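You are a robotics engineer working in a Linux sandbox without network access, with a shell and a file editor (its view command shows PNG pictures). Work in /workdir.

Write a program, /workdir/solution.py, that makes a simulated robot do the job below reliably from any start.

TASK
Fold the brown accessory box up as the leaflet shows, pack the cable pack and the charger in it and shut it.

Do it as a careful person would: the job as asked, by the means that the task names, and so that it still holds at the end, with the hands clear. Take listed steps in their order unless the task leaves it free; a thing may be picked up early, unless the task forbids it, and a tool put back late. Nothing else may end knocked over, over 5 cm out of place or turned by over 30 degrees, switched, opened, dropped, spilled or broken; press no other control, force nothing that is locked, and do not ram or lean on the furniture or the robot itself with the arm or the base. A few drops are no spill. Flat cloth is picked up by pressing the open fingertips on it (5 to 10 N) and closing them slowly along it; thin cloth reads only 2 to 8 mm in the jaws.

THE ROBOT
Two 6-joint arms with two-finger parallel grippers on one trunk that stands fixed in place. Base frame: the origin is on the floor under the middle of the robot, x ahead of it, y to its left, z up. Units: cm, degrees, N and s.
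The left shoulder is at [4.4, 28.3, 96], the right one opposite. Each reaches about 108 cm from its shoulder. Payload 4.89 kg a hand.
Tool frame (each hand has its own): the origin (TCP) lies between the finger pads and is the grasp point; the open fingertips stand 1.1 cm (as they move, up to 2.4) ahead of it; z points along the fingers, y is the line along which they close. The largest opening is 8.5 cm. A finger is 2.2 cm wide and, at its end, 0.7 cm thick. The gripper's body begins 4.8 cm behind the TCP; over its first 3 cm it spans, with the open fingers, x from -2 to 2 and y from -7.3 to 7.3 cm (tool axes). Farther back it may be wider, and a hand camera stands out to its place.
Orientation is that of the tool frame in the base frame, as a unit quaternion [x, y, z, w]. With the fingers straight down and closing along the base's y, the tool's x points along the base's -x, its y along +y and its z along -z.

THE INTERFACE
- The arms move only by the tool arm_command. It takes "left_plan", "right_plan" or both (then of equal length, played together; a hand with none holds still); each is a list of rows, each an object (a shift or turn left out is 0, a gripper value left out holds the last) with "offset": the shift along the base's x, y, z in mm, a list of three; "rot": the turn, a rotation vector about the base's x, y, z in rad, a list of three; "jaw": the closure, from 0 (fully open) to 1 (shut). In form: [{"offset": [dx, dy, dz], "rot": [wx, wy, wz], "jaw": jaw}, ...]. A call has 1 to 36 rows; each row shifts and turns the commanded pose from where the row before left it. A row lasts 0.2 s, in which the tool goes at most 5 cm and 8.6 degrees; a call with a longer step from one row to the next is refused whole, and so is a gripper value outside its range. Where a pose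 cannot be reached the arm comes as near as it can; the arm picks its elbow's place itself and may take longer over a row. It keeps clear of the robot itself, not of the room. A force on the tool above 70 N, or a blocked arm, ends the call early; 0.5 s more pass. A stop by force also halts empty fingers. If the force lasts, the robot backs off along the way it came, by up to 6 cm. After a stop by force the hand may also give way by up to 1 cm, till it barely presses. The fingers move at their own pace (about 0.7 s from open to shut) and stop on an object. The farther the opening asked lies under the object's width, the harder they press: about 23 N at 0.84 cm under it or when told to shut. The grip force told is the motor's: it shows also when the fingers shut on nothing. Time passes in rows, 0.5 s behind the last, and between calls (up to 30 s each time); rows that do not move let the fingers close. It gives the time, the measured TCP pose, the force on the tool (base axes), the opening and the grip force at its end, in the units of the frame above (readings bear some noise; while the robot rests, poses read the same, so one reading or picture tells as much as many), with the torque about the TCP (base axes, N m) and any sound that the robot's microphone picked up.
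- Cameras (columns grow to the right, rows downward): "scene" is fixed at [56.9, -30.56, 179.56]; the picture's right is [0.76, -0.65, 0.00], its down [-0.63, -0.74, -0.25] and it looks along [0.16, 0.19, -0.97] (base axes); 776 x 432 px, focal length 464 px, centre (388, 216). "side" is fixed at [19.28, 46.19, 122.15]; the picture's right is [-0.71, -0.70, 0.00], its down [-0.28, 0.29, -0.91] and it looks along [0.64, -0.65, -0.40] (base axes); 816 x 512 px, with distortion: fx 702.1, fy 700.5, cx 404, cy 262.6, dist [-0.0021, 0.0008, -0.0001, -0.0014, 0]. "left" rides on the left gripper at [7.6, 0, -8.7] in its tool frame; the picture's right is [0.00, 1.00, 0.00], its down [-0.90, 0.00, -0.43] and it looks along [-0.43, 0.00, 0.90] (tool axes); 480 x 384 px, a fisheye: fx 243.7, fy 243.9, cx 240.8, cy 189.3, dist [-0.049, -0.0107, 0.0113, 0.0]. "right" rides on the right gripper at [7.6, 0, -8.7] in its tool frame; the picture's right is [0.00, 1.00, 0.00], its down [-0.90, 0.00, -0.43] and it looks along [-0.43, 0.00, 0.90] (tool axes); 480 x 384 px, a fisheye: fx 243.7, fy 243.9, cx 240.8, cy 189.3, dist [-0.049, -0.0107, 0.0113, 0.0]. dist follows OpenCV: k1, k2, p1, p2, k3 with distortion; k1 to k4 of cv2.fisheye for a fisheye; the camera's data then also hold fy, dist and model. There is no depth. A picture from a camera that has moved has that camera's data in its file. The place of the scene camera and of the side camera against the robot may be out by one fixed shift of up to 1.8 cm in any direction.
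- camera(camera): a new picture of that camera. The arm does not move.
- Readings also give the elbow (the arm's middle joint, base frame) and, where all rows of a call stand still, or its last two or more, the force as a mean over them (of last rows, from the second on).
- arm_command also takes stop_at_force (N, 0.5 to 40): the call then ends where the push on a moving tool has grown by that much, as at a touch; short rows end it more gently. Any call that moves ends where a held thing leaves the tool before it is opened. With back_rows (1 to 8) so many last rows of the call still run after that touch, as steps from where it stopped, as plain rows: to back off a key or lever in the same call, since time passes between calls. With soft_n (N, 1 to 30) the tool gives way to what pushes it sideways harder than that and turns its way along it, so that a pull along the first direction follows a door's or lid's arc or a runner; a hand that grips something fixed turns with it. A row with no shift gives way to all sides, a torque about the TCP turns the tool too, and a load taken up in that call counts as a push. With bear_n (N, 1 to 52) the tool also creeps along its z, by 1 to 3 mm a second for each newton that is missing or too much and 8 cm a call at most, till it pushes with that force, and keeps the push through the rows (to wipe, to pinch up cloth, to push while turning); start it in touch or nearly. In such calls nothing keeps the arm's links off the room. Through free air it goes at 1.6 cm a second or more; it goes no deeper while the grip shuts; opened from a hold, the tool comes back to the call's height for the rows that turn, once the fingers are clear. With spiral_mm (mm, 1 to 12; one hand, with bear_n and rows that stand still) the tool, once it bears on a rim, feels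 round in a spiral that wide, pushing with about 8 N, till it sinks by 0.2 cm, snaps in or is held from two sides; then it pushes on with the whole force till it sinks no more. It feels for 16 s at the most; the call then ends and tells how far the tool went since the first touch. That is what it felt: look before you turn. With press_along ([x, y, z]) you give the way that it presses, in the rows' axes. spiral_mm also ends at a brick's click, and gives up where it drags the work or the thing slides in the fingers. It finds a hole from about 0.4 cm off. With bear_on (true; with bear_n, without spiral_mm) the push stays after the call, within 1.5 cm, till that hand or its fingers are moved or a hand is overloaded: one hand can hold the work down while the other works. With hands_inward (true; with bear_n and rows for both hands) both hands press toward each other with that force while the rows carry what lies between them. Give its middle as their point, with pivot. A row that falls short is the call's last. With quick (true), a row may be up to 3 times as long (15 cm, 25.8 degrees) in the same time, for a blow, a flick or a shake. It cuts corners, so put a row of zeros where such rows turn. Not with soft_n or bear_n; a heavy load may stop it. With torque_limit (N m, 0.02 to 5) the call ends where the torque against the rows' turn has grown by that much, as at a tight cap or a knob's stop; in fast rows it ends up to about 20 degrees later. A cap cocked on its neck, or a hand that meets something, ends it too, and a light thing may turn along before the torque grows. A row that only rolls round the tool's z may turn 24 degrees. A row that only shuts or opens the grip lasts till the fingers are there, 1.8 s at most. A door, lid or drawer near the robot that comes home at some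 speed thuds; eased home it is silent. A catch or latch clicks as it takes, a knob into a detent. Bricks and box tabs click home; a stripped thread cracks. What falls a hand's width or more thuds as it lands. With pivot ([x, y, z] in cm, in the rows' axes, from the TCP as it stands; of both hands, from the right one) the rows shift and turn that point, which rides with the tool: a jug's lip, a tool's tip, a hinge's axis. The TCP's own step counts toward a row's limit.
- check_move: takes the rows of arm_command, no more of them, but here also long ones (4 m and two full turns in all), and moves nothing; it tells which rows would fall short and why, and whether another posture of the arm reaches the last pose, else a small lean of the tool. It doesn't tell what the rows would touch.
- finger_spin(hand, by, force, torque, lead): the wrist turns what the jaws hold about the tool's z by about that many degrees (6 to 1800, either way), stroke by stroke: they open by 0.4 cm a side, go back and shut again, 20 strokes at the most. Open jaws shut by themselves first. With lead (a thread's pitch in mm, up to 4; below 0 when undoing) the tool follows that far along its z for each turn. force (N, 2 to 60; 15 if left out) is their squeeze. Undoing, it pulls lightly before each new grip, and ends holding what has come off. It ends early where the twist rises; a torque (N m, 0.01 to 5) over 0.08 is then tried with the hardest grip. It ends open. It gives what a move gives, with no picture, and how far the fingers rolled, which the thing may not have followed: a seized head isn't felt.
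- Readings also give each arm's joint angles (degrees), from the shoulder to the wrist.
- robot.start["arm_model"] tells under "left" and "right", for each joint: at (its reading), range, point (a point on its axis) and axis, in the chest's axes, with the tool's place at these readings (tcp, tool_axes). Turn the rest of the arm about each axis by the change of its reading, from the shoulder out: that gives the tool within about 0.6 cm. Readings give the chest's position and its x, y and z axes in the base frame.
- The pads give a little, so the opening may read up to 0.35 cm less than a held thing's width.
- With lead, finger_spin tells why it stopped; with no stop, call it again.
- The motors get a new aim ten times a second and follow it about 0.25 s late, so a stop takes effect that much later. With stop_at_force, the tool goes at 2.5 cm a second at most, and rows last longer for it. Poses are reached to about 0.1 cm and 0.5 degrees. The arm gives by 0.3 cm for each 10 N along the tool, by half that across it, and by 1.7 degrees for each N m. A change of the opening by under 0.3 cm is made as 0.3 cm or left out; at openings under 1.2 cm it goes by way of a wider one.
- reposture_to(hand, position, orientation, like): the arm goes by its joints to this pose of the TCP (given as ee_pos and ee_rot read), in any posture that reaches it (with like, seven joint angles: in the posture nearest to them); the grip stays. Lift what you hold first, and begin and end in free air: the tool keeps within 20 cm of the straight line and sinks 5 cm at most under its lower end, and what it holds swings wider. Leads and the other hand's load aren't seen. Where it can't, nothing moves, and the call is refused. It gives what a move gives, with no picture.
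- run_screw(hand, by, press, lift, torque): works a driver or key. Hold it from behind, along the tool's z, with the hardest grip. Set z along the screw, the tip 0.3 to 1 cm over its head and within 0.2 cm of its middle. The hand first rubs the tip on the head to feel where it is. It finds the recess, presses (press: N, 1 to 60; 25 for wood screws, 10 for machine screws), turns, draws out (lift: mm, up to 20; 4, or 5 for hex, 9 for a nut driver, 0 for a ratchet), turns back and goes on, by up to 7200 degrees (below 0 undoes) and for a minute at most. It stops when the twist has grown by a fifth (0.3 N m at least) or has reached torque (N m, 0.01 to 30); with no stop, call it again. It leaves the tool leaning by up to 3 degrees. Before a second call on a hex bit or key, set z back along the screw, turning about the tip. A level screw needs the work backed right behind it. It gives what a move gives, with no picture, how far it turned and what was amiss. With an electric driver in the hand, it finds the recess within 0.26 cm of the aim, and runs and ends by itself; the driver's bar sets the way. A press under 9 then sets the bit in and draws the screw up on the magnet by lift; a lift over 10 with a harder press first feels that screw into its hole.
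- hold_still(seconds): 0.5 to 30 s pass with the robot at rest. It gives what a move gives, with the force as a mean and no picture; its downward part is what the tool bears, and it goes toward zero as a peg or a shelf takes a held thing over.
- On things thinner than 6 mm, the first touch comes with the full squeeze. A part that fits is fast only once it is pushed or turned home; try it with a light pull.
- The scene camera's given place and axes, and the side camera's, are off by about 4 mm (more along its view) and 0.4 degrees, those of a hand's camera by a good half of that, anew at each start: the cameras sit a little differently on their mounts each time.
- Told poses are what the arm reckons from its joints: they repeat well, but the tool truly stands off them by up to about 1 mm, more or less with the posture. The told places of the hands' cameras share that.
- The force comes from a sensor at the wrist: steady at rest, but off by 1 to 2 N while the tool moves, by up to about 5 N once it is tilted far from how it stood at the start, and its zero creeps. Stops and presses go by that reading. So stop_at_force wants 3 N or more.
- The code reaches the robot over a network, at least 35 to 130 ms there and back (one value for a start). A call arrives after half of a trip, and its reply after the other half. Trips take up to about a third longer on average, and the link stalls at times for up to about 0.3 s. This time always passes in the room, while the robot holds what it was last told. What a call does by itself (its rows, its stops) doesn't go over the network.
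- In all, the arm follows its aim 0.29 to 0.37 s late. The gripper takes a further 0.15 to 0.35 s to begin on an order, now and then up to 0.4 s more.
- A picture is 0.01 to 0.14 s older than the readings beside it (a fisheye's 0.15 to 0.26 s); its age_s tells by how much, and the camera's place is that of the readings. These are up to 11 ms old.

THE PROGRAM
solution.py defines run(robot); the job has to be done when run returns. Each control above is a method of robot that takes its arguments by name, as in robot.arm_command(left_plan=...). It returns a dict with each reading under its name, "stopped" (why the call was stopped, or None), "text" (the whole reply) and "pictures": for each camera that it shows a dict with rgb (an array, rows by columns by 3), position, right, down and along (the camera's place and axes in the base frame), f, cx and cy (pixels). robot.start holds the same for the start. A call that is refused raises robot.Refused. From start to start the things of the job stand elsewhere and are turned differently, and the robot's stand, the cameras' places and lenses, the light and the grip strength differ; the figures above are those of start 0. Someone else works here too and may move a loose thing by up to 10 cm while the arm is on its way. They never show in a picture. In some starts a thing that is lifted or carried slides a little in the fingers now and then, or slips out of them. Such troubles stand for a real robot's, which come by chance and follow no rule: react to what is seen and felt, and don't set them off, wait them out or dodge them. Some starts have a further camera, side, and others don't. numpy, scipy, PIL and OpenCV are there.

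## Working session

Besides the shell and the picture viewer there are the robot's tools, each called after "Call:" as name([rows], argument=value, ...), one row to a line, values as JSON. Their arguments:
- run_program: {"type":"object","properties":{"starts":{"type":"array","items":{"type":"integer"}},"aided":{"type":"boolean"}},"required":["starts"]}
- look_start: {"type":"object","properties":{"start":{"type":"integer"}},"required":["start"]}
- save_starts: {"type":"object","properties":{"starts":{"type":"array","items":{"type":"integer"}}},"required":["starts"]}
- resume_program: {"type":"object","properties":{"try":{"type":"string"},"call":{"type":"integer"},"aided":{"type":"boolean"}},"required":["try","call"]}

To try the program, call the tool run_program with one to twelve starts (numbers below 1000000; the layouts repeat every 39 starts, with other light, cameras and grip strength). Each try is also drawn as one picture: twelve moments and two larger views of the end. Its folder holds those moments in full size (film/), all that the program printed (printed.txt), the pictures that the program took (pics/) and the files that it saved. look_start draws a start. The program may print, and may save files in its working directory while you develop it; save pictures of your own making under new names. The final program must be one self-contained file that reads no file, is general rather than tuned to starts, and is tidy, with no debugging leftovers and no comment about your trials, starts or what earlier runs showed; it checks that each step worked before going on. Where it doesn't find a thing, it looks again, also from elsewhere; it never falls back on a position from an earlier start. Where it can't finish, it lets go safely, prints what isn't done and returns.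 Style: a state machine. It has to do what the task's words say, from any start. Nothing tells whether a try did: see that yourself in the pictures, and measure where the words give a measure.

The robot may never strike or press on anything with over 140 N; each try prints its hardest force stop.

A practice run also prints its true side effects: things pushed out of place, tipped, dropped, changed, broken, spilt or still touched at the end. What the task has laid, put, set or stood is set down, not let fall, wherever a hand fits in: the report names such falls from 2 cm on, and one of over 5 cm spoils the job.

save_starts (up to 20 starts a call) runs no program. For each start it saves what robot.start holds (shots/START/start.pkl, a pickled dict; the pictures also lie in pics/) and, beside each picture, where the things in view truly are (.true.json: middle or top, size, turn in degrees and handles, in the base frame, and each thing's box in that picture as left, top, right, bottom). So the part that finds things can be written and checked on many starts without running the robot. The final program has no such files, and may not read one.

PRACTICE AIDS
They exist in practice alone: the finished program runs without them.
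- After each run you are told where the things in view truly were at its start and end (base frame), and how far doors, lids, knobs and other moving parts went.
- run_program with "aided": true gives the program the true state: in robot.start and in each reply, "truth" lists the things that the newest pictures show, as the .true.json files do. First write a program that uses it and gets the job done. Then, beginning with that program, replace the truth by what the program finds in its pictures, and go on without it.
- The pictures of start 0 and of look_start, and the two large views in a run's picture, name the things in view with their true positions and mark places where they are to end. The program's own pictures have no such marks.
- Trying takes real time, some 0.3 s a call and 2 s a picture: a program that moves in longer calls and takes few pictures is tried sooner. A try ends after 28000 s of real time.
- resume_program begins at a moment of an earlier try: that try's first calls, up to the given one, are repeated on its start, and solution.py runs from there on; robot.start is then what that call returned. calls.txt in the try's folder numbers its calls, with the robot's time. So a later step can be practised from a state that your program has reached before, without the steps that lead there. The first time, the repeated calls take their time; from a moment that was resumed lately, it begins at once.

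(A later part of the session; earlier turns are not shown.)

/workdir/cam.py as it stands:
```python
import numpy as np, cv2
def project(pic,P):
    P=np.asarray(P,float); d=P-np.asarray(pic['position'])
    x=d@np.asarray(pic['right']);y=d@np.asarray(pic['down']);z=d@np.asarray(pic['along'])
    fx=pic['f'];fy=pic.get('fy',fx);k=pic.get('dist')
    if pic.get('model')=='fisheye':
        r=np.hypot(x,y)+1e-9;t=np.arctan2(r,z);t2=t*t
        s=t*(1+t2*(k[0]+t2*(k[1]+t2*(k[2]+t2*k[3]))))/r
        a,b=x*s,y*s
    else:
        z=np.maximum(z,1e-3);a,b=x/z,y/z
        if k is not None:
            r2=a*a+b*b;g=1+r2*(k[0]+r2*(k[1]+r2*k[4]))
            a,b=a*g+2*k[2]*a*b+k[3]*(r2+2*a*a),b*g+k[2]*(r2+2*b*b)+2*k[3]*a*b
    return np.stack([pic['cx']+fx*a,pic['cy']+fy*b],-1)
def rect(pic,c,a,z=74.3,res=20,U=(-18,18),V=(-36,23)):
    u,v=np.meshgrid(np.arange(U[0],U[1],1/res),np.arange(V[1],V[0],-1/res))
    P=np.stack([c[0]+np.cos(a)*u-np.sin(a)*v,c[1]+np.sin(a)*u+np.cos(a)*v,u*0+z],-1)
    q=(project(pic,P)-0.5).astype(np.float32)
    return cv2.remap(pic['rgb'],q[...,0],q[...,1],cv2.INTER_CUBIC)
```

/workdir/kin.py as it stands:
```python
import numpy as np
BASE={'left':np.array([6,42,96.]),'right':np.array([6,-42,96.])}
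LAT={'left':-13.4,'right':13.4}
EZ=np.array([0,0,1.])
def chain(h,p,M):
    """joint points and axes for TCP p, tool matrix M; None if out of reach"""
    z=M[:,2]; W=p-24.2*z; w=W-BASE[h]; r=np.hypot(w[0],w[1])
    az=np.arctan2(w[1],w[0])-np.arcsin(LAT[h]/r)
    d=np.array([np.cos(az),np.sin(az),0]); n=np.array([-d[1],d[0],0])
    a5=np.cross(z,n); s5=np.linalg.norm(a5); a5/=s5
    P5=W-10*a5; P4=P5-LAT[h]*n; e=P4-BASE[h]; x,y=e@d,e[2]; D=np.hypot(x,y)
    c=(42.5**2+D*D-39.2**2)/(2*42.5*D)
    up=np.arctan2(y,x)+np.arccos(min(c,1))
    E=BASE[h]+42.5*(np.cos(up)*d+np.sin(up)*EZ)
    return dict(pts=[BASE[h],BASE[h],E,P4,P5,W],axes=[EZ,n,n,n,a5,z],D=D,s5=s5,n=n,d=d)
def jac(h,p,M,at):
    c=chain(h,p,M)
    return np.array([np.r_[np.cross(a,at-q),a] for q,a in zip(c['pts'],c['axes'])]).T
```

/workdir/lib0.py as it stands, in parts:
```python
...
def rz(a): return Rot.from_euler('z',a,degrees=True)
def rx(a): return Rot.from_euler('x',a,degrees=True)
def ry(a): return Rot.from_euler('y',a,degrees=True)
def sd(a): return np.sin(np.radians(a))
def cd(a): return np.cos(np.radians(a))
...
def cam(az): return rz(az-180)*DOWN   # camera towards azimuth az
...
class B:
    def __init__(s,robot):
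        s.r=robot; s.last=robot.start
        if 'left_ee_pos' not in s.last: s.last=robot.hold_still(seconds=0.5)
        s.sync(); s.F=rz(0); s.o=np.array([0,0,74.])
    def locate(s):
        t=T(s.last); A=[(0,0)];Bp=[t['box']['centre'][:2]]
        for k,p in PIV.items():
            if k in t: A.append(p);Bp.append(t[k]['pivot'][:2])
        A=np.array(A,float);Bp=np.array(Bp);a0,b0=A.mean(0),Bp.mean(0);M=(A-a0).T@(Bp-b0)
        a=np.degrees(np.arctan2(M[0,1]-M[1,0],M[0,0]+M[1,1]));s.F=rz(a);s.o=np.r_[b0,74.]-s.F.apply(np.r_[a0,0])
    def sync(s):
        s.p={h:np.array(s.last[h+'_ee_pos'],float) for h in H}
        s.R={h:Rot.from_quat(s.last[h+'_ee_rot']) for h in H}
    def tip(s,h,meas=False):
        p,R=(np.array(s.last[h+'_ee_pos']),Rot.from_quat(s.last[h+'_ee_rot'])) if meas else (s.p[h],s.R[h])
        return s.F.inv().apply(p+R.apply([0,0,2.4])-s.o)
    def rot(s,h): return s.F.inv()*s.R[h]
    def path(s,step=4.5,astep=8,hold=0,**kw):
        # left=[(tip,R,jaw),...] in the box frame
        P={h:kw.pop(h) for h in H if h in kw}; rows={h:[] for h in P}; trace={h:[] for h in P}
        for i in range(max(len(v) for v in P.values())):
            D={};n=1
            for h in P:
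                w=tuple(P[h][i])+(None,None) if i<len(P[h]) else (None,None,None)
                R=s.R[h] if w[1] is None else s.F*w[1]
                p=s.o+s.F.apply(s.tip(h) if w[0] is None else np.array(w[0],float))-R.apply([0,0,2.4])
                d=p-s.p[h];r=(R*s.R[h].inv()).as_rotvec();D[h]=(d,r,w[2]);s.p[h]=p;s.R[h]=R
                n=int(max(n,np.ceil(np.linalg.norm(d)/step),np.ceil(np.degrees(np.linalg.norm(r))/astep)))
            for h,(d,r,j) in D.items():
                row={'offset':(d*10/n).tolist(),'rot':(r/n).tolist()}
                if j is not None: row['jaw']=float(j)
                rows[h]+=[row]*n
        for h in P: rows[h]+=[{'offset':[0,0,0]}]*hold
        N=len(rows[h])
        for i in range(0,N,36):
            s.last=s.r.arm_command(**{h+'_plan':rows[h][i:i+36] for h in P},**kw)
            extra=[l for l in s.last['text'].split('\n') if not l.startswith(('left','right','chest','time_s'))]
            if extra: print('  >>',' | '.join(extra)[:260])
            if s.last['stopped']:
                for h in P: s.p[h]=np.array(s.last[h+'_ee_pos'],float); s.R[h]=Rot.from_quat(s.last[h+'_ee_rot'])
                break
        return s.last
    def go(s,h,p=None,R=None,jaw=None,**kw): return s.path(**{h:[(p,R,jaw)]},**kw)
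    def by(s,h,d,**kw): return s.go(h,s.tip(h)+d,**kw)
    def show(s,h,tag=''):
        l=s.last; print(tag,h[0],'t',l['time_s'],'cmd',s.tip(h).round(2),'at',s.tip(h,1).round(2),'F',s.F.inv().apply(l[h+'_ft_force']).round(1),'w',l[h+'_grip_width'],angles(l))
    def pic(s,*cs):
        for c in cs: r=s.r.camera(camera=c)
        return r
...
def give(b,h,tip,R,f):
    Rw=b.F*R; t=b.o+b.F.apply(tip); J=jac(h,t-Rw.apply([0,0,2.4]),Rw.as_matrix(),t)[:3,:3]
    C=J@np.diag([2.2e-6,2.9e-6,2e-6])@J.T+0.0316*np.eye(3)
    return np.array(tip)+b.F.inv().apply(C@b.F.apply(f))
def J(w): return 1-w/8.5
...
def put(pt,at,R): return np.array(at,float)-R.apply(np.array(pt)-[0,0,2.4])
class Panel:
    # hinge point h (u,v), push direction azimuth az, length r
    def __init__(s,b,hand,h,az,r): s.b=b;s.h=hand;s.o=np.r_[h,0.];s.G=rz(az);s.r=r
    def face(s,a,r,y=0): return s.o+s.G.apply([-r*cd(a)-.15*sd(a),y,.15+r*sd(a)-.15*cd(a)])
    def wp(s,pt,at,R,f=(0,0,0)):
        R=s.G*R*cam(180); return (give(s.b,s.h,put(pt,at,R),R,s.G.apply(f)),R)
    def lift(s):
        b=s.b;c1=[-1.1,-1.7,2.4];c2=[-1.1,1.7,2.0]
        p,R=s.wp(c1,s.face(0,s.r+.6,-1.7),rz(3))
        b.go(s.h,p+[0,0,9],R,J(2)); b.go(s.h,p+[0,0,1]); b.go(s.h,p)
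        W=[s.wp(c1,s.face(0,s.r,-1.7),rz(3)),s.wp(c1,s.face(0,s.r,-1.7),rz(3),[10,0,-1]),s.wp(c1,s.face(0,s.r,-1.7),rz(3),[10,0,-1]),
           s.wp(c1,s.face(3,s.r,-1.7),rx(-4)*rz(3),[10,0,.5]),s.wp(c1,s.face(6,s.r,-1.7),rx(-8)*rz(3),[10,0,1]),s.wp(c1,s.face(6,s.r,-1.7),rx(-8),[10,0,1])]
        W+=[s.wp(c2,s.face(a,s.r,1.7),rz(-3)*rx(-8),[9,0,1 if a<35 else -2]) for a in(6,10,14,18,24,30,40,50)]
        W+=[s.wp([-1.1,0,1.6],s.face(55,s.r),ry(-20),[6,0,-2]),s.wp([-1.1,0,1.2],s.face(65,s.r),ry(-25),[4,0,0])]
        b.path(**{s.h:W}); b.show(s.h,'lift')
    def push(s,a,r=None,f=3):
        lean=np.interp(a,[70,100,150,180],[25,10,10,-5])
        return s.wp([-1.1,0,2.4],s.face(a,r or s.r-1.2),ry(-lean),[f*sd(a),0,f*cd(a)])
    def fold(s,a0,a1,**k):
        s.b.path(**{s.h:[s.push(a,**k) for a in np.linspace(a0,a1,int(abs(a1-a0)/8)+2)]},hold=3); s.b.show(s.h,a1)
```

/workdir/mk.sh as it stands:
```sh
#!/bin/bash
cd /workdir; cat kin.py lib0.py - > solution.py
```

View /workdir/v/a.png

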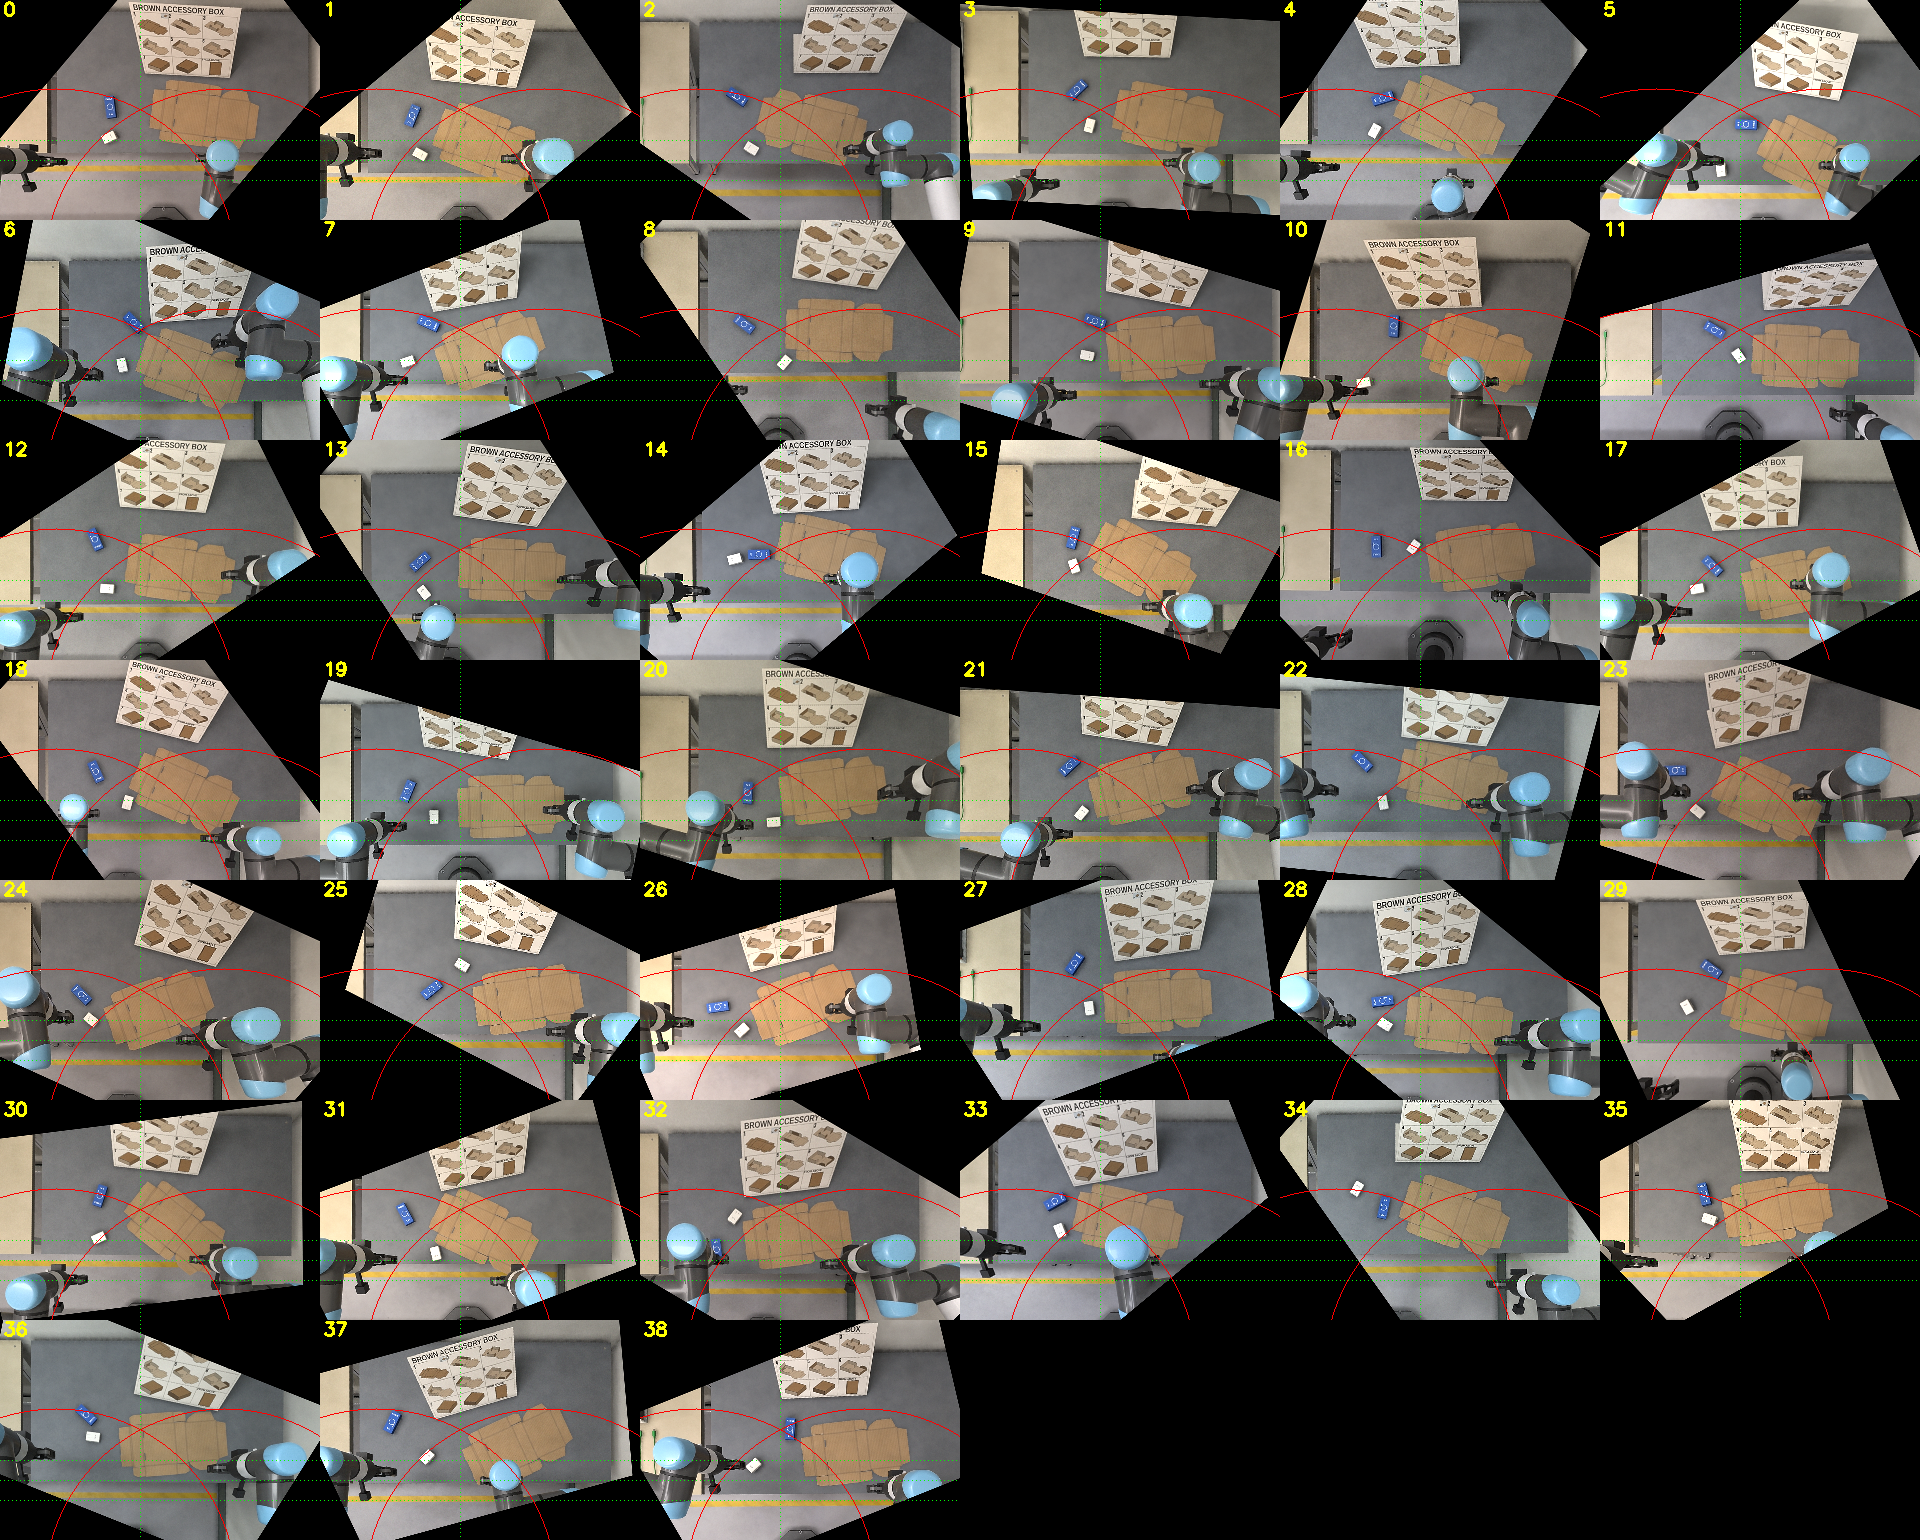

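```bash
cd /workdir; ./mk.sh <<'E'
def run(robot):
    b=B(robot); out=[]
    b.path(left=[([55,8,28],rx(-90-25.5)*cam(270),0)],right=[([55,-14,16],cam(270),0)])
    for az,j in((270,0),(270,1),(180,1),(180,0)):
        b.go(R_,None,cam(az),j,hold=8)
        out.append((b.pic('left')['pictures']['left'],b.last['right_ee_pos'],b.last['right_ee_rot'],b.last['right_grip_width']))
    pickle.dump(out,open('hand.pkl','wb'))
    b.path(left=[([55,12,16],cam(180),1)],right=[([55,-22,16],cam(180),1)])
    for la,ra in((180,180),(90,270),(270,270)):
        b.path(left=[(None,cam(la))],right=[(None,cam(ra))])
        r=robot.check_move(right_plan=[{'offset':[0,10,0]}]*32); print(la,ra,r['text'][:500])
    for i in range(6):
        b.by(R_,[0,3,0]); b.show(R_)
E
```

```text
(no output)
```

Call:
run_program(starts=[19], aided=true)

```text
start 19: the program ran to its end; ended at 37 s after 22 calls; force stops 0; side effects: none; picture: runs/010_start19/film.png
truly, at the start (base frame, cm): brown accessory box middle [67.8, -17.6, 74.1], turned -178.0 degrees; cable pack middle [75.3, 26.3, 75.0], turned 67.0 degrees; brown accessory box inside top [67.8, -17.7, 74.3], turned -178.0 degrees; charger middle [62.7, 13.4, 75.1], turned 91.0 degrees; brown accessory box lid middle [68.5, -38.7, 74.1], turned to 0.0 degrees (shut 90.0, open 0.0); brown accessory box back wall middle [68.2, -28.4, 74.1], turned to -0.0 degrees (shut 90.0, open 0.0); brown accessory box lid flap middle [68.9, -48.5, 74.1], turned to 0.0 degrees (shut 90.0, open 0.0); brown accessory box right lid wing middle [56.8, -39.4, 74.1], turned to 0.0 degrees (shut 90.0, open 0.0); brown accessory box left lid wing middle [80.3, -38.6, 74.1], turned to 0.0 degrees (shut 90.0, open 0.0);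 brown accessory box right back ear middle [55.4, -28.8, 74.1], turned to 0.0 degrees (shut 90.0, open 0.0); brown accessory box left back ear middle [80.9, -27.8, 74.1], turned to 0.0 degrees (shut 90.0, open 0.0); brown accessory box right side middle [54.9, -18.0, 74.1], turned to 0.0 degrees (shut 90.0, open 0.0); brown accessory box left side middle [80.6, -17.1, 74.1], turned to 0.0 degrees (shut 90.0, open 0.0); brown accessory box inner wall middle [67.1, -0.8, 74.1], turned to -0.0 degrees (shut 90.0, open 0.0); brown accessory box wall top middle [67.2, -3.8, 74.1], turned to -0.0 degrees (shut 90.0, open 0.0); brown accessory box front wall middle [67.3, -6.7, 74.1], turned to -0.0 degrees (shut 90.0, open 0.0)
truly, at the end (base frame, cm): brown accessory box middle [67.8, -17.6, 74.1], turned -178.0 degrees; cable pack middle [75.3, 26.3, 75.0], turned 67.0 degrees; brown accessory box inside top [67.8, -17.7, 74.3], turned -178.0 degrees; charger middle [62.7, 13.4, 75.1], turned 91.0 degrees; brown accessory box right front ear middle [54.6, -7.3, 74.1], turned to -0.0 degrees (shut 90.0, open 0.0); brown accessory box wall top middle [67.2, -3.8, 74.1], turned to -0.0 degrees (shut 90.0, open 0.0); brown accessory box inner wall middle [67.1, -0.8, 74.1], turned to -0.0 degrees (shut 90.0, open 0.0); brown accessory box front wall middle [67.3, -6.7, 74.1], turned to -0.0 degrees (shut 90.0, open 0.0); brown accessory box right side middle [54.9, -18.0, 74.1], turned to 0.0 degrees (shut 90.0, open 0.0); brown accessory box right back ear middle [55.4, -28.8, 74.1], turned to 0.0 degrees (shut 90.0, open 0.0); brown accessory box left front ear middle [80.1, -6.3, 74.1], turned to -0.0 degrees (shut 90.0, open 0.0); brown accessory box back wall middle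 [68.2, -28.4, 74.1], turned to -0.0 degrees (shut 90.0, open 0.0); brown accessory box left side middle [80.6, -17.1, 74.1], turned to 0.0 degrees (shut 90.0, open 0.0); brown accessory box left back ear middle [80.9, -27.8, 74.1], turned to 0.0 degrees (shut 90.0, open 0.0); brown accessory box right lid wing middle [56.8, -39.4, 74.1], turned to 0.0 degrees (shut 90.0, open 0.0); brown accessory box lid middle [68.5, -38.7, 74.1], turned to 0.0 degrees (shut 90.0, open 0.0)
truly, parts that move: brown accessory box lid turns from 90 (shut) to 0 (open) degrees: 0 at the start, 0 to 0 on the way, 0 at the end; brown accessory box back wall turns from 90 (shut) to 0 (open) degrees: -0 at the start, -0 to -0 on the way, -0 at the end; brown accessory box lid flap turns from 90 (shut) to 0 (open) degrees: 0 at the start, 0 to 0 on the way, 0 at the end; brown accessory box right lid wing turns from 90 (shut) to 0 (open) degrees: 0 at the start, 0 to 0 on the way, 0 at the end; brown accessory box left lid wing turns from 90 (shut) to 0 (open) degrees: 0 at the start, 0 to 0 on the way, 0 at the end; brown accessory box right back ear turns from 90 (shut) to 0 (open) degrees: 0 at the start, 0 to 0 on the way, 0 at the end; brown accessory box left back ear turns from 90 (shut) to 0 (open) degrees: 0 at the start, 0 to 0 on the way, 0 at the end; brown accessory box right side turns from 90 (shut) to 0 (open) degrees: 0 at the start, 0 to 0 on the way, 0 at the end
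180 180 right hand would fall short: row 27, 28, 29, 30, 31, 32 (row 27: the arm would meet the other arm; short by 1.0 cm and 0.0 degrees; no clear posture reaches the last pose from here; it does with the tool turned by [21.0, 21.0, 0.0] degrees about the base axes)
90 270 right hand would fall short: row 27, 28, 29, 30, 31, 32 (row 27: the arm would meet the other arm; short by 1.0 cm and 0.0 degrees; no clear posture reaches the last pose from here; it does with the tool turned by [21.0, 21.0, 0.0] degrees about the base axes)
270 270 right hand would fall short: row 27, 28, 29, 30, 31, 32 (row 27: the arm would meet the other arm; short by 1.0 cm and 0.0 degrees; no clear posture reaches the last pose from here; it does with the tool turned by [21.0, 21.0, 0.0] degrees about the base axes)
 r t 32.7 cmd [ 55. -19.  16.] at [ 54.9  -18.9   16.01] F [ 0.2 -0.2  0. ] w 0.0 ([67.8, -17.6, 74.1], -178.0, 0) 
 r t 33.6 cmd [ 55. -16.  16.] at [ 54.89 -15.92  16.05] F [ 0.3 -0.2 -0.1] w 0.0 ([67.8, -17.6, 74.1], -178.0, 0) 
 r t 34.4 cmd [ 55. -13.  16.] at [ 54.96 -12.94  16.08] F [ 0.5 -0.1  0.4] w 0.0 ([67.8, -17.6, 74.1], -178.0, 0) 
 r t 35.2 cmd [ 55. -10.  16.] at [54.89 -9.95 16.09] F [0.1 0.2 0.3] w 0.0 ([67.8, -17.6, 74.1], -178.0, 0) 
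 r t 36.1 cmd [55. -7. 16.] at [54.93 -6.87 16.04] F [ 0.2 -0.2 -0.1] w 0.0 ([67.8, -17.6, 74.1], -178.0, 0) 
 r t 36.9 cmd [55. -4. 16.] at [54.91 -3.93 16.08] F [0.1 0.3 0. ] w 0.0 ([67.8, -17.6, 74.1], -178.0, 0)
```

```bash
cd /workdir; python - <<'E'
import sys; sys.path.insert(0,'/workdir')
import pickle,numpy as np,cv2
from cam import *
from PIL import Image
out=pickle.load(open('runs/010_start19/hand.pkl','rb'));ims=[]
for pic,p,q,w in out:
    a,z=np.meshgrid(np.arange(-12,12,.05),np.arange(26,-4,-.05))
    P=np.stack([p[0]+a,p[1]+0*a,p[2]+z],-1);uv=(project(pic,P)-.5).astype(np.float32)
    im=cv2.remap(pic['rgb'],uv[...,0],uv[...,1],cv2.INTER_CUBIC); im=(255*(im/255.)**.55).astype(np.uint8)
    for i in range(-12,12):
        for k in range(-3,26): im[(26-k)*20,(i+12)*20]=(255,255,0) if i%5 and k%5 else (255,0,0)
    for k in range(0,26,5): cv2.putText(im,str(k),(0,(26-k)*20+4),0,.5,(255,0,0))
    for i in range(-10,11,5): cv2.putText(im,str(i),((i+12)*20-5,595),0,.5,(255,0,0))
    ims.append(im)
Image.fromarray(np.hstack(ims)).save('v/a.png')
E
```

```text
(no output)
```

View /workdir/v/a.png

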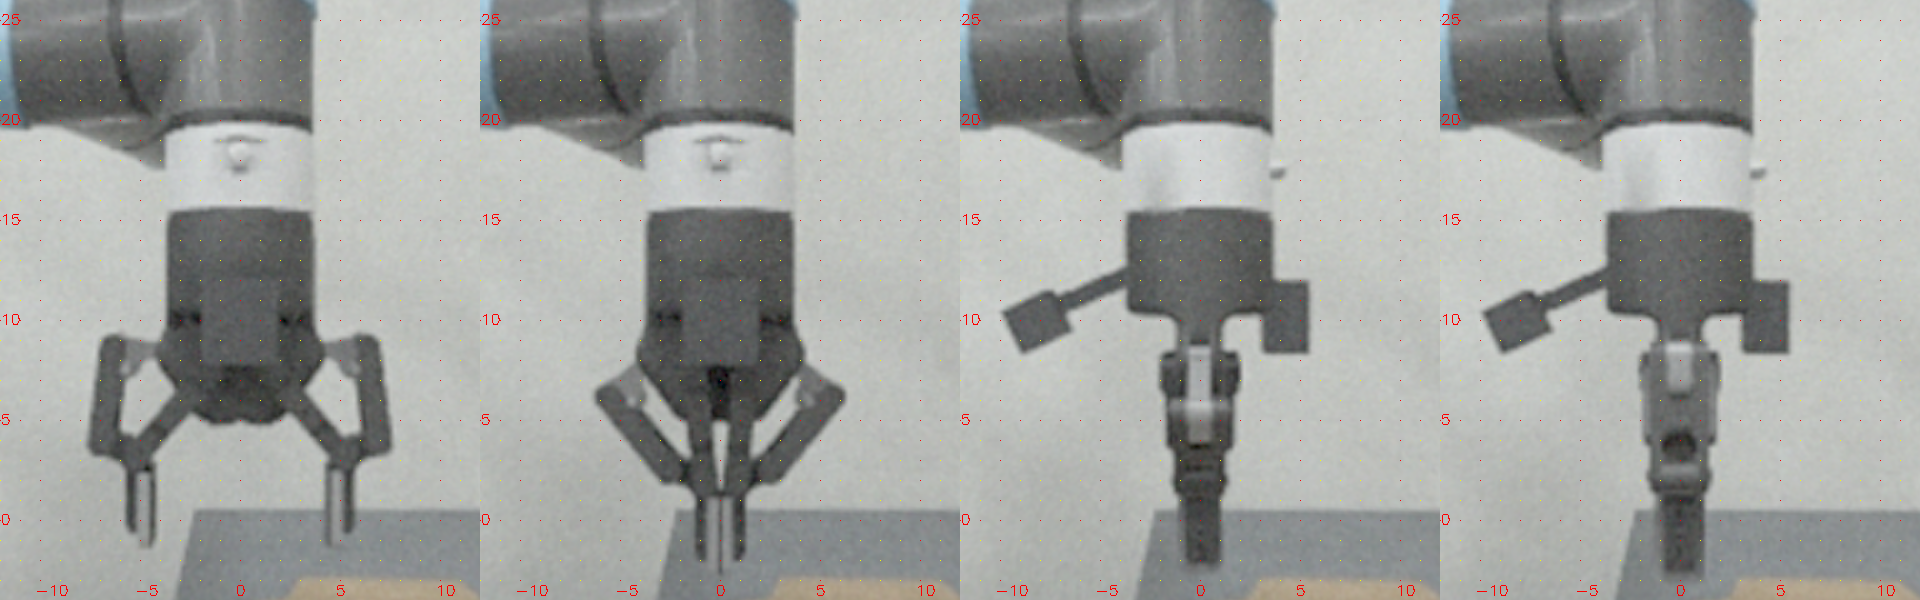

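```bash
cd /workdir; python - <<'E'
s=open('lib0.py').read()
s=s.replace("def __init__(s,b,hand,h,az,r): s.b=b;","def __init__(s,b,hand,h,az,r,flip=False): s.flip=flip;s.b=b;")
s=s.replace("R=s.G*R*cam(180); return (give(s.b,s.h,put(pt,at,R),R,s.G.apply(f)),R)","R=s.G*R*cam(180); p=put(pt,at,R); R=R*rz(180) if s.flip else R\n        return (give(s.b,s.h,p,R,s.G.apply(f)),R)")
s=s.replace("W+=[s.wp([-1.1,0,1.6],s.face(55,s.r),ry(-20),[6,0,-2]),s.wp([-1.1,0,1.2],s.face(65,s.r),ry(-25),[4,0,0])]",
"W+=[s.wp([-1.1,0,2.4-m],s.face(a,s.r),ry(0),[f,0,-2]) for a,m,f in((58,.3,8),(66,.6,7),(74,.9,6),(82,1.2,5),(90,1.2,4))]")
s=s.replace("lean=np.interp(a,[70,100,150,180],[25,10,10,-5])","lean=np.interp(a,[150,180],[0,-5])")
s+='''
def hold(b,h,at,R,f=20):
    b.go(h,np.r_[at[:2],10],R,1); b.go(h,np.r_[at[:2],1.8+(at[2] if len(at)>2 else 0)]); b.by(h,[0,0,-3],stop_at_force=4,step=.3); b.go(h,give(b,h,b.tip(h),R,[0,0,-f]),hold=1); b.show(h,'hold')
def up(b,h,z=10): b.go(h,np.r_[b.tip(h)[:2],z])
def ear(b,h,su,sv,top=160):
    def P(e):
        s=np.interp(e,[0,90,140],[82,77,72]);t=3.5;r=4.2;o=1.5
        n=r*sd(e)-o*cd(e); return np.array([su*(10.15+t*cd(s)-n*sd(s)),sv*(7.81+r*cd(e)+o*sd(e)),2.8])
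    b.go(h,P(-20)+[0,0,7],cam(180-90*sv),1)
    b.path(**{h:[(P(e),) for e in np.linspace(-20,top,16)]},hold=2); b.show(h,'ear')
    b.path(**{h:[(P(e),) for e in np.linspace(top,65,6)]+[(P(65)+[0,0,7],)]}); b.show(h,'ear')
'''
s=s.replace("if extra: print('  >>',' | '.join(extra)[:260])","extra=[e for e in extra if 'as was asked' not in e]\n            if extra: print('  >>',' | '.join(extra)[:260])")
open('lib0.py','w').write(s)
E
./mk.sh <<'E'
def run(robot):
    b=B(robot); b.locate()
    b.go(R_,[-18,-10,12],cam(180))
    hold(b,L,[0,3],rx(-25)*cam(90)); b.pic('left')
    for su in(-1,1):
        w=Panel(b,R_,(su*10.15,-4),90+su*90,5.32,su>0); w.lift(); w.fold(90,136); b.pic('side'); w.fold(136,90,f=0); b.by(R_,[su*2.5,0,0]); up(b,R_); b.show(R_)
    for su in(1,-1): ear(b,R_,su,-1)
    b.pic('side')
    up(b,L); b.go(L,[0,15,10],cam(90))
    hold(b,R_,[0,-3],rx(25)*cam(270))
    for su in(1,-1): ear(b,L,su,1)
    b.go(L,[0,21,10],cam(90)); b.pic('side','left','right'); b.show(L)
E
```

```text
(no output)
```

Call:
run_program(starts=[19], aided=true)

```text
start 19: the program ran to its end; ended at 83 s after 47 calls; force stops 2, the hardest at 113 N; side effects: ab box is still touched; picture: runs/011_start19/film.png
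truly, at the start (base frame, cm): brown accessory box middle [67.8, -17.6, 74.1], turned -178.0 degrees; cable pack middle [75.3, 26.3, 75.0], turned 67.0 degrees; brown accessory box inside top [67.8, -17.7, 74.3], turned -178.0 degrees; charger middle [62.7, 13.4, 75.1], turned 91.0 degrees; brown accessory box lid middle [68.5, -38.7, 74.1], turned to 0.0 degrees (shut 90.0, open 0.0); brown accessory box back wall middle [68.2, -28.4, 74.1], turned to -0.0 degrees (shut 90.0, open 0.0); brown accessory box lid flap middle [68.9, -48.5, 74.1], turned to 0.0 degrees (shut 90.0, open 0.0); brown accessory box right lid wing middle [56.8, -39.4, 74.1], turned to 0.0 degrees (shut 90.0, open 0.0); brown accessory box left lid wing middle [80.3, -38.6, 74.1], turned to 0.0 degrees (shut 90.0, open 0.0); brown accessory box right back ear middle [55.4, -28.8, 74.1], turned to 0.0 degrees (shut 90.0, open 0.0); brown accessory box left back ear middle [80.9, -27.8, 74.1], turned to 0.0 degrees (shut 90.0, open 0.0); brown accessory box right side middle [54.9, -18.0, 74.1], turned to 0.0 degrees (shut 90.0, open 0.0); brown accessory box left side middle [80.6, -17.1, 74.1], turned to 0.0 degrees (shut 90.0, open 0.0); brown accessory box inner wall middle [67.1, -0.8, 74.1], turned to -0.0 degrees (shut 90.0, open 0.0); brown accessory box wall top middle [67.2, -3.8, 74.1], turned to -0.0 degrees (shut 90.0, open 0.0); brown accessory box front wall middle [67.3, -6.7, 74.1], turned to -0.0 degrees (shut 90.0, open 0.0)
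truly, at the end (base frame, cm): brown accessory box middle [69.4, -18.7, 74.1], turned 180.0 degrees; cable pack middle [75.3, 26.3, 75.0], turned 67.0 degrees; brown accessory box inside top [69.4, -18.9, 74.3], turned 180.0 degrees; charger middle [62.7, 13.4, 75.1], turned 91.0 degrees; brown accessory box back wall middle [69.3, -29.5, 74.2], turned to 0.0 degrees (shut 90.0, open 0.0); brown accessory box right back ear middle [61.1, -27.0, 77.6], turned to 80.1 degrees (shut 90.0, open 0.0); brown accessory box right side middle [58.3, -18.7, 76.7], turned to 70.7 degrees (shut 90.0, open 0.0); brown accessory box left back ear middle [78.2, -27.0, 77.9], turned to 81.6 degrees (shut 90.0, open 0.0); brown accessory box left side middle [80.8, -18.7, 76.5], turned to 61.8 degrees (shut 90.0, open 0.0); brown accessory box inner wall middle [69.4, -2.0, 74.2], turned to -0.0 degrees (shut 90.0, open 0.0); brown accessory box front wall middle [69.4, -7.9, 74.2], turned to 0.5 degrees (shut 90.0, open 0.0); brown accessory box wall top middle [69.4, -4.9, 74.2], turned to -0.0 degrees (shut 90.0, open 0.0); brown accessory box left front ear middle [78.2, -10.4, 77.9], turned to 81.0 degrees (shut 90.0, open 0.0); brown accessory box right front ear middle [58.4, -8.0, 76.7], turned to 0.8 degrees (shut 90.0, open 0.0); brown accessory box lid middle [69.3, -39.8, 74.1], turned to -0.0 degrees (shut 90.0, open 0.0); brown accessory box right lid wing middle [57.6, -40.2, 74.2], turned to 0.0 degrees (shut 90.0, open 0.0)
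truly, parts that move: brown accessory box lid turns from 90 (shut) to 0 (open) degrees: 0 at the start, -0.1 to 0 on the way, -0 at the end; brown accessory box back wall turns from 90 (shut) to 0 (open) degrees: -0 at the start, -0 to 0.1 on the way, 0 at the end; brown accessory box lid flap turns from 90 (shut) to 0 (open) degrees: 0 at the start, 0 to 0 on the way, 0 at the end; brown accessory box right lid wing turns from 90 (shut) to 0 (open) degrees: 0 at the start, 0 to 0 on the way, 0 at the end; brown accessory box left lid wing turns from 90 (shut) to 0 (open) degrees: 0 at the start, 0 to 0 on the way, 0 at the end; brown accessory box right back ear turns from 90 (shut) to 0 (open) degrees: 0 at the start, -0.3 to 153.8 on the way, 80.1 at the end; brown accessory box left back ear turns from 90 (shut) to 0 (open) degrees: 0 at the start, 0 to 156.2 on the way, 81.6 at the end; brown accessory box right side turns from 90 (shut) to 0 (open) degrees: 0 at the start, 0 to 134.3 on the way, 70.7 at the end
97  4.4 ] F [ 4.2 -0.2  1.9] w 2.03 ([67.7, -17.6, 74.1], -178.0, 0) ls=90.2 rs=70.5
136 r t 35.2 cmd [ 8.29 -4.    2.99] at [ 8.34 -3.94  3.29] F [ 1.8 -0.5  3.7] w 2.03 ([67.7, -17.6, 74.1], -178.0, 0) ls=134 rs=70.5
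90 r t 38.0 cmd [11.4  -4.    4.27] at [11.44 -3.95  4.4 ] F [ 0.9  0.1 -0.1] w 2.03 ([67.7, -17.6, 74.1], -178.0, 0) ls=89 rs=70.5
 r t 39.8 cmd [13.9 -4.  10. ] at [13.85 -3.93 10.06] F [ 0.7 -0.3 -0.3] w 2.03 ([67.7, -17.6, 74.1], -178.0, 0) ls=70.3 rs=70.5
ear r t 47.3 cmd [ 8.52 -4.38  2.8 ] at [ 8.57 -4.29  2.88] F [ 0.   0.  -0.2] w 0.0 ([67.7, -17.6, 74.1], -178.0, 0) lbe=156.2 ls=61.4 rs=70.5
ear r t 49.5 cmd [  7.75 -10.94   9.8 ] at [  7.88 -10.87   9.88] F [ 0.2 -0.1 -0.4] w 0.0 ([67.7, -17.6, 74.1], -178.0, 0) lbe=82 ls=61.3 rs=70.5
ear r t 56.5 cmd [-8.52 -4.38  2.8 ] at [-8.35 -4.31  2.92] F [ 1.4 -0.3  0.4] w 0.0 ([67.7, -17.6, 74.1], -178.0, 0) lbe=82 ls=61.3 rbe=153.8 rs=63.2
ear r t 58.7 cmd [ -7.75 -10.94   9.8 ] at [ -7.61 -10.87   9.87] F [-0.2 -0.2 -0.5] w 0.0 ([67.7, -17.6, 74.1], -178.0, 0) lbe=82 ls=61.3 rbe=80.4 rs=63.2
hold r t 67.5 cmd [-0.03 -2.91 -0.15] at [ 0.11 -2.93  0.69] F [ 1.5 -0.6 19.7] w 0.0 ([67.7, -17.6, 74.1], -178.0, 0) lbe=82 ls=61.3 rbe=80.4 rs=63.2
ear l t 73.4 cmd [8.52 4.38 2.8 ] at [8.52 4.43 2.89] F [0.1 0.1 0.6] w 0.0 ([67.7, -17.6, 74.1], -178.0, 0) lbe=82 lfe=155.2 ls=62 rbe=80.4 rs=63.2
ear l t 75.6 cmd [ 7.75 10.94  9.8 ] at [ 7.72 11.01  9.85] F [-0.3  0.2  0.1] w 0.0 ([67.7, -17.6, 74.1], -178.0, 0) lbe=82 lfe=81.3 ls=61.8 rbe=80.4 rs=63.2
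  >> stops so far: 1, the hardest at 113 N | stopped in row 4 (left hand): the force on the tool passed its limit at 113 N (the readings are from after the stop); the commanded pose is now the measured one
ear l t 79.3 cmd [-13.38  11.26   4.11] at [-13.38  11.26   4.11] F [-1.7  1.5  3.4] w 0.0 ([67.7, -17.6, 74.1], -178.0, 0) lbe=82 lfe=81.3 ls=61.8 rbe=80.4 rs=62.3
  >> stops so far: 2, the hardest at 113 N | stopped in row 3 (left hand): the force on the tool passed its limit at 80 N (the readings are from after the stop); the commanded pose is now the measured one
ear l t 80.4 cmd [-10.68   7.99   4.57] at [-10.68   7.99   4.57] F [-1.6 -0.4  4.4] w 0.0 ([69.0, -18.9, 74.2], -178.0, 0) fw=0.7 lbe=81.7 lfe=81 ls=61.8 rbe=80.1 rfe=0.6 rs=77.4
  >> stops so far: 2, the hardest at 113 N
 l t 82.7 cmd [ 0. 21. 10.] at [-0.16 20.93  9.97] F [-0.4 -0.2  0.1] w 0.0 ([69.4, -18.7, 74.1], 180.0, 0) fw=0.5 lbe=81.6 lfe=81 ls=61.8 rbe=80.1 rfe=0.8 rs=70.7
```

```bash
cd /workdir; cat > mon.py <<'E'
#!/usr/bin/env python
# mon.py RUN pattern [from [to]] : montage of the pictures a run took
import sys,glob,numpy as np
from PIL import Image,ImageDraw
run=sorted(glob.glob(f'/workdir/runs/{int(sys.argv[1]):03d}_*'))[0]
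fs=[f for f in sorted(glob.glob(run+'/pics/*.png')) if '/000_' not in f and any(p in f.split('/')[-1] for p in sys.argv[2].split(','))]
a=[int(x) for x in sys.argv[3:]]
if a: fs=fs[slice(*a)] if len(a)>1 else fs[a[0]:]
n=len(fs);c=min(n,3 if n!=4 else 2) if n<10 else 4;w,h=(560,380) if n<10 else (440,300)
W=Image.new('RGB',(w*c,h*((n+c-1)//c)))
for i,f in enumerate(fs):
    im=Image.open(f).convert('RGB');s=min(w/im.width,h/im.height);im=im.resize((int(im.width*s),int(im.height*s)),Image.LANCZOS)
    im=Image.fromarray((255*(np.array(im)/255)**.75).astype(np.uint8));ImageDraw.Draw(im).text((2,2),f.split('/')[-1],fill='yellow');W.paste(im,((i%c)*w,(i//c)*h))
W.save('/workdir/v/a.png')
E
chmod +x mon.py; ./mon.py 11 side,left,right
```

```text
(no output)
```

View /workdir/v/a.png

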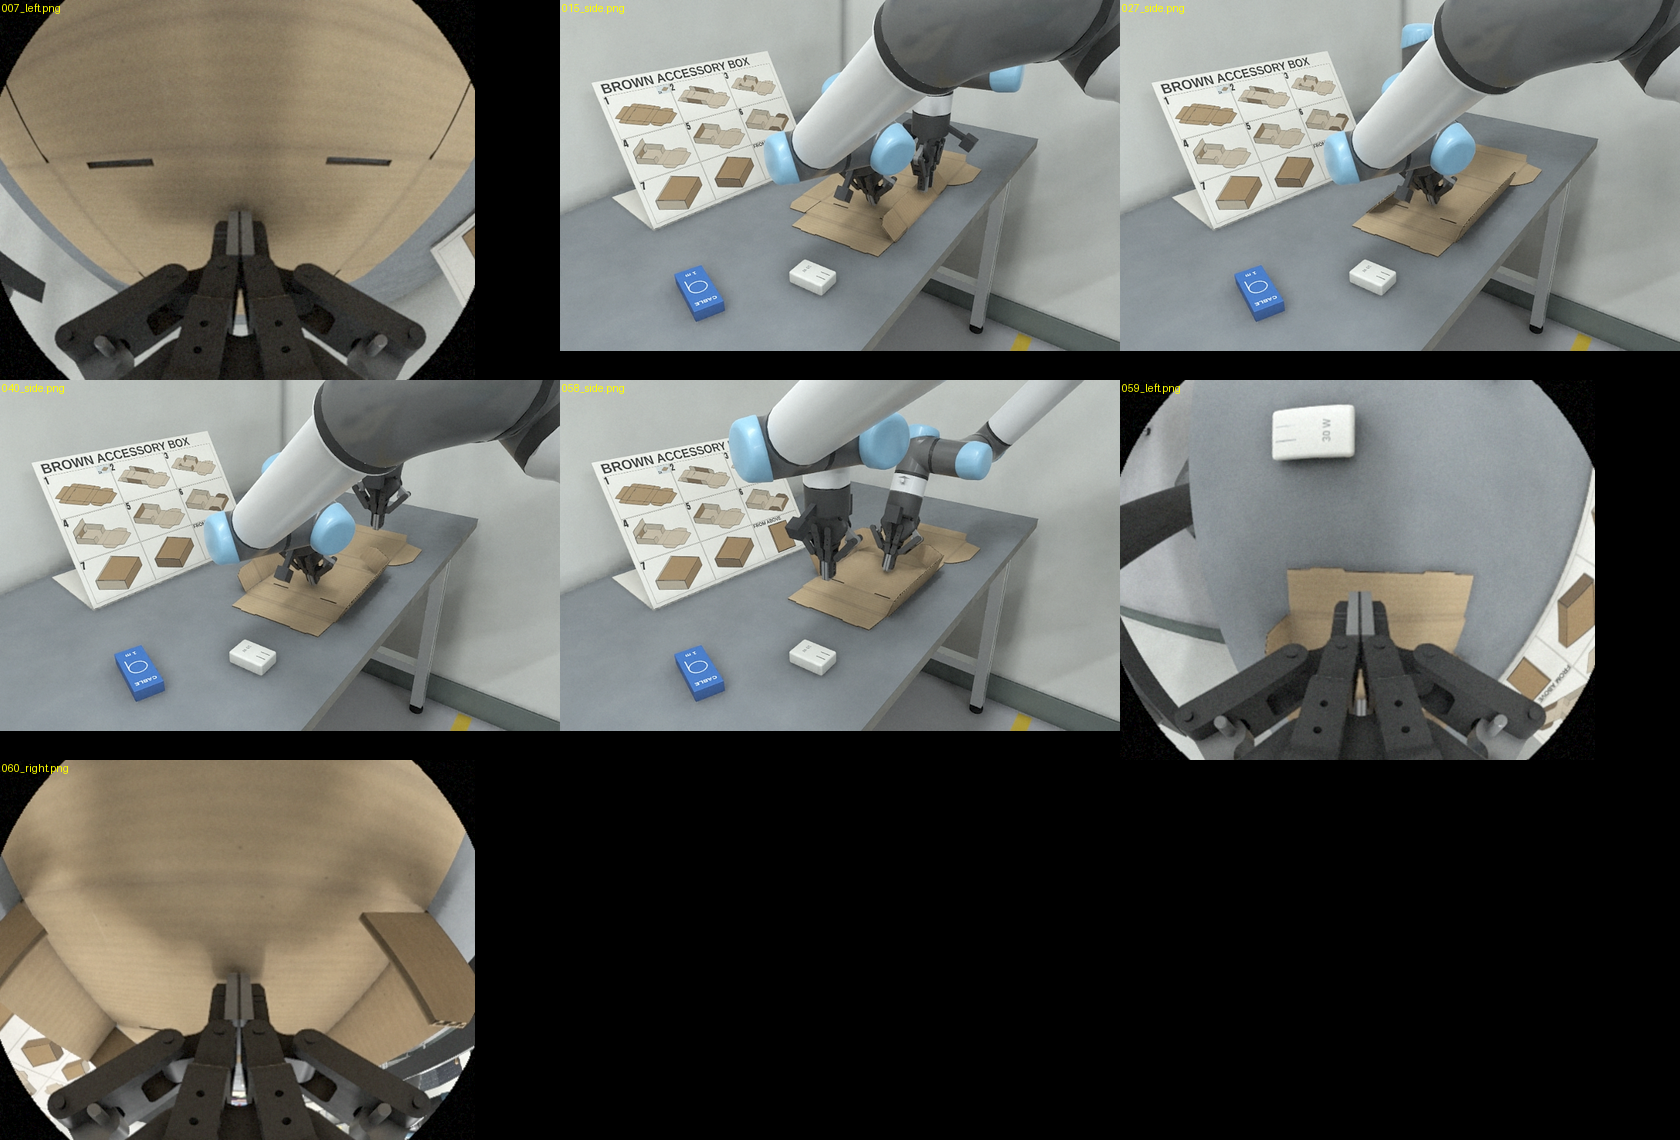

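```bash
cd /workdir; sed -n '38,43p' runs/011_start19/calls.txt; python - <<'E'
s=open('lib0.py').read()
s=s.replace("s.sync(); s.F=rz(0); s.o=np.array([0,0,74.])","""s.sync(); s.F=rz(0); s.o=np.array([0,0,74.])
        for h in H:
            f=np.array(s.last[h+'_ft_force'])
            if np.linalg.norm(f)>2.5: s.p[h]+=give(s,h,s.tip(h),s.rot(h),-f)-s.tip(h)""")
s=s.replace("s=np.interp(e,[0,90,140],[82,77,72])","s=np.interp(e,[-20,20,90,140],[50,78,77,72])")
s=s.replace("    b.path(**{h:[(P(e),) for e in np.linspace(-20","    b.go(h,P(-20),stop_at_force=5,step=.5)\n    b.path(**{h:[(P(e),) for e in np.linspace(-20")
open('lib0.py','w').write(s)
E
./mk.sh <<'E'
def run(robot):
    b=B(robot); b.locate()
    ear(b,L,-1,1)
    for su in(-1,1):
        b.go(L,[su*15.5,5,10]); b.go(L,[su*15.5,5,3],stop_at_force=5,step=.5); b.go(L,[su*10.9,5,3],step=1,hold=3); b.show(L); b.go(L,[su*14.5,5,3],step=1); up(b,L); b.show(L)
    b.go(L,[0,21,10],cam(90)); b.pic('left')
    w=Panel(b,L,(0,8.15),270,11.1); s=w
    c1=[-1.1,-1.7,2.4];c2=[-1.1,1.7,2.0]
    p,R=s.wp(c1,s.face(0,s.r+.6,-1.7),rz(3))
    b.go(s.h,p+[0,0,9],R,J(2)); b.go(s.h,p+[0,0,1]); b.go(s.h,p)
    W=[s.wp(c1,s.face(0,s.r,-1.7),rz(3)),s.wp(c1,s.face(0,s.r,-1.7),rz(3),[10,0,-1]),
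           s.wp(c1,s.face(1.5,s.r,-1.7),rx(-4)*rz(3),[8,0,.5]),s.wp(c1,s.face(3,s.r,-1.7),rx(-8)*rz(3),[8,0,1]),s.wp(c1,s.face(3,s.r,-1.7),rx(-8),[8,0,1])]
    W+=[s.wp(c2,s.face(a,s.r,1.7),rz(-3)*rx(-8),[7,0,0]) for a in(3,6,10,14,18,24,30,40,50)]
    for x in W: b.path(left=[x],step=.8); b.show(L)
    b.pic('side')
E
```

```text
38 69.0 s arm_command
39 73.4 s arm_command
40 75.6 s arm_command
41 78.1 s arm_command
42 79.3 s arm_command
43 80.4 s arm_command
```

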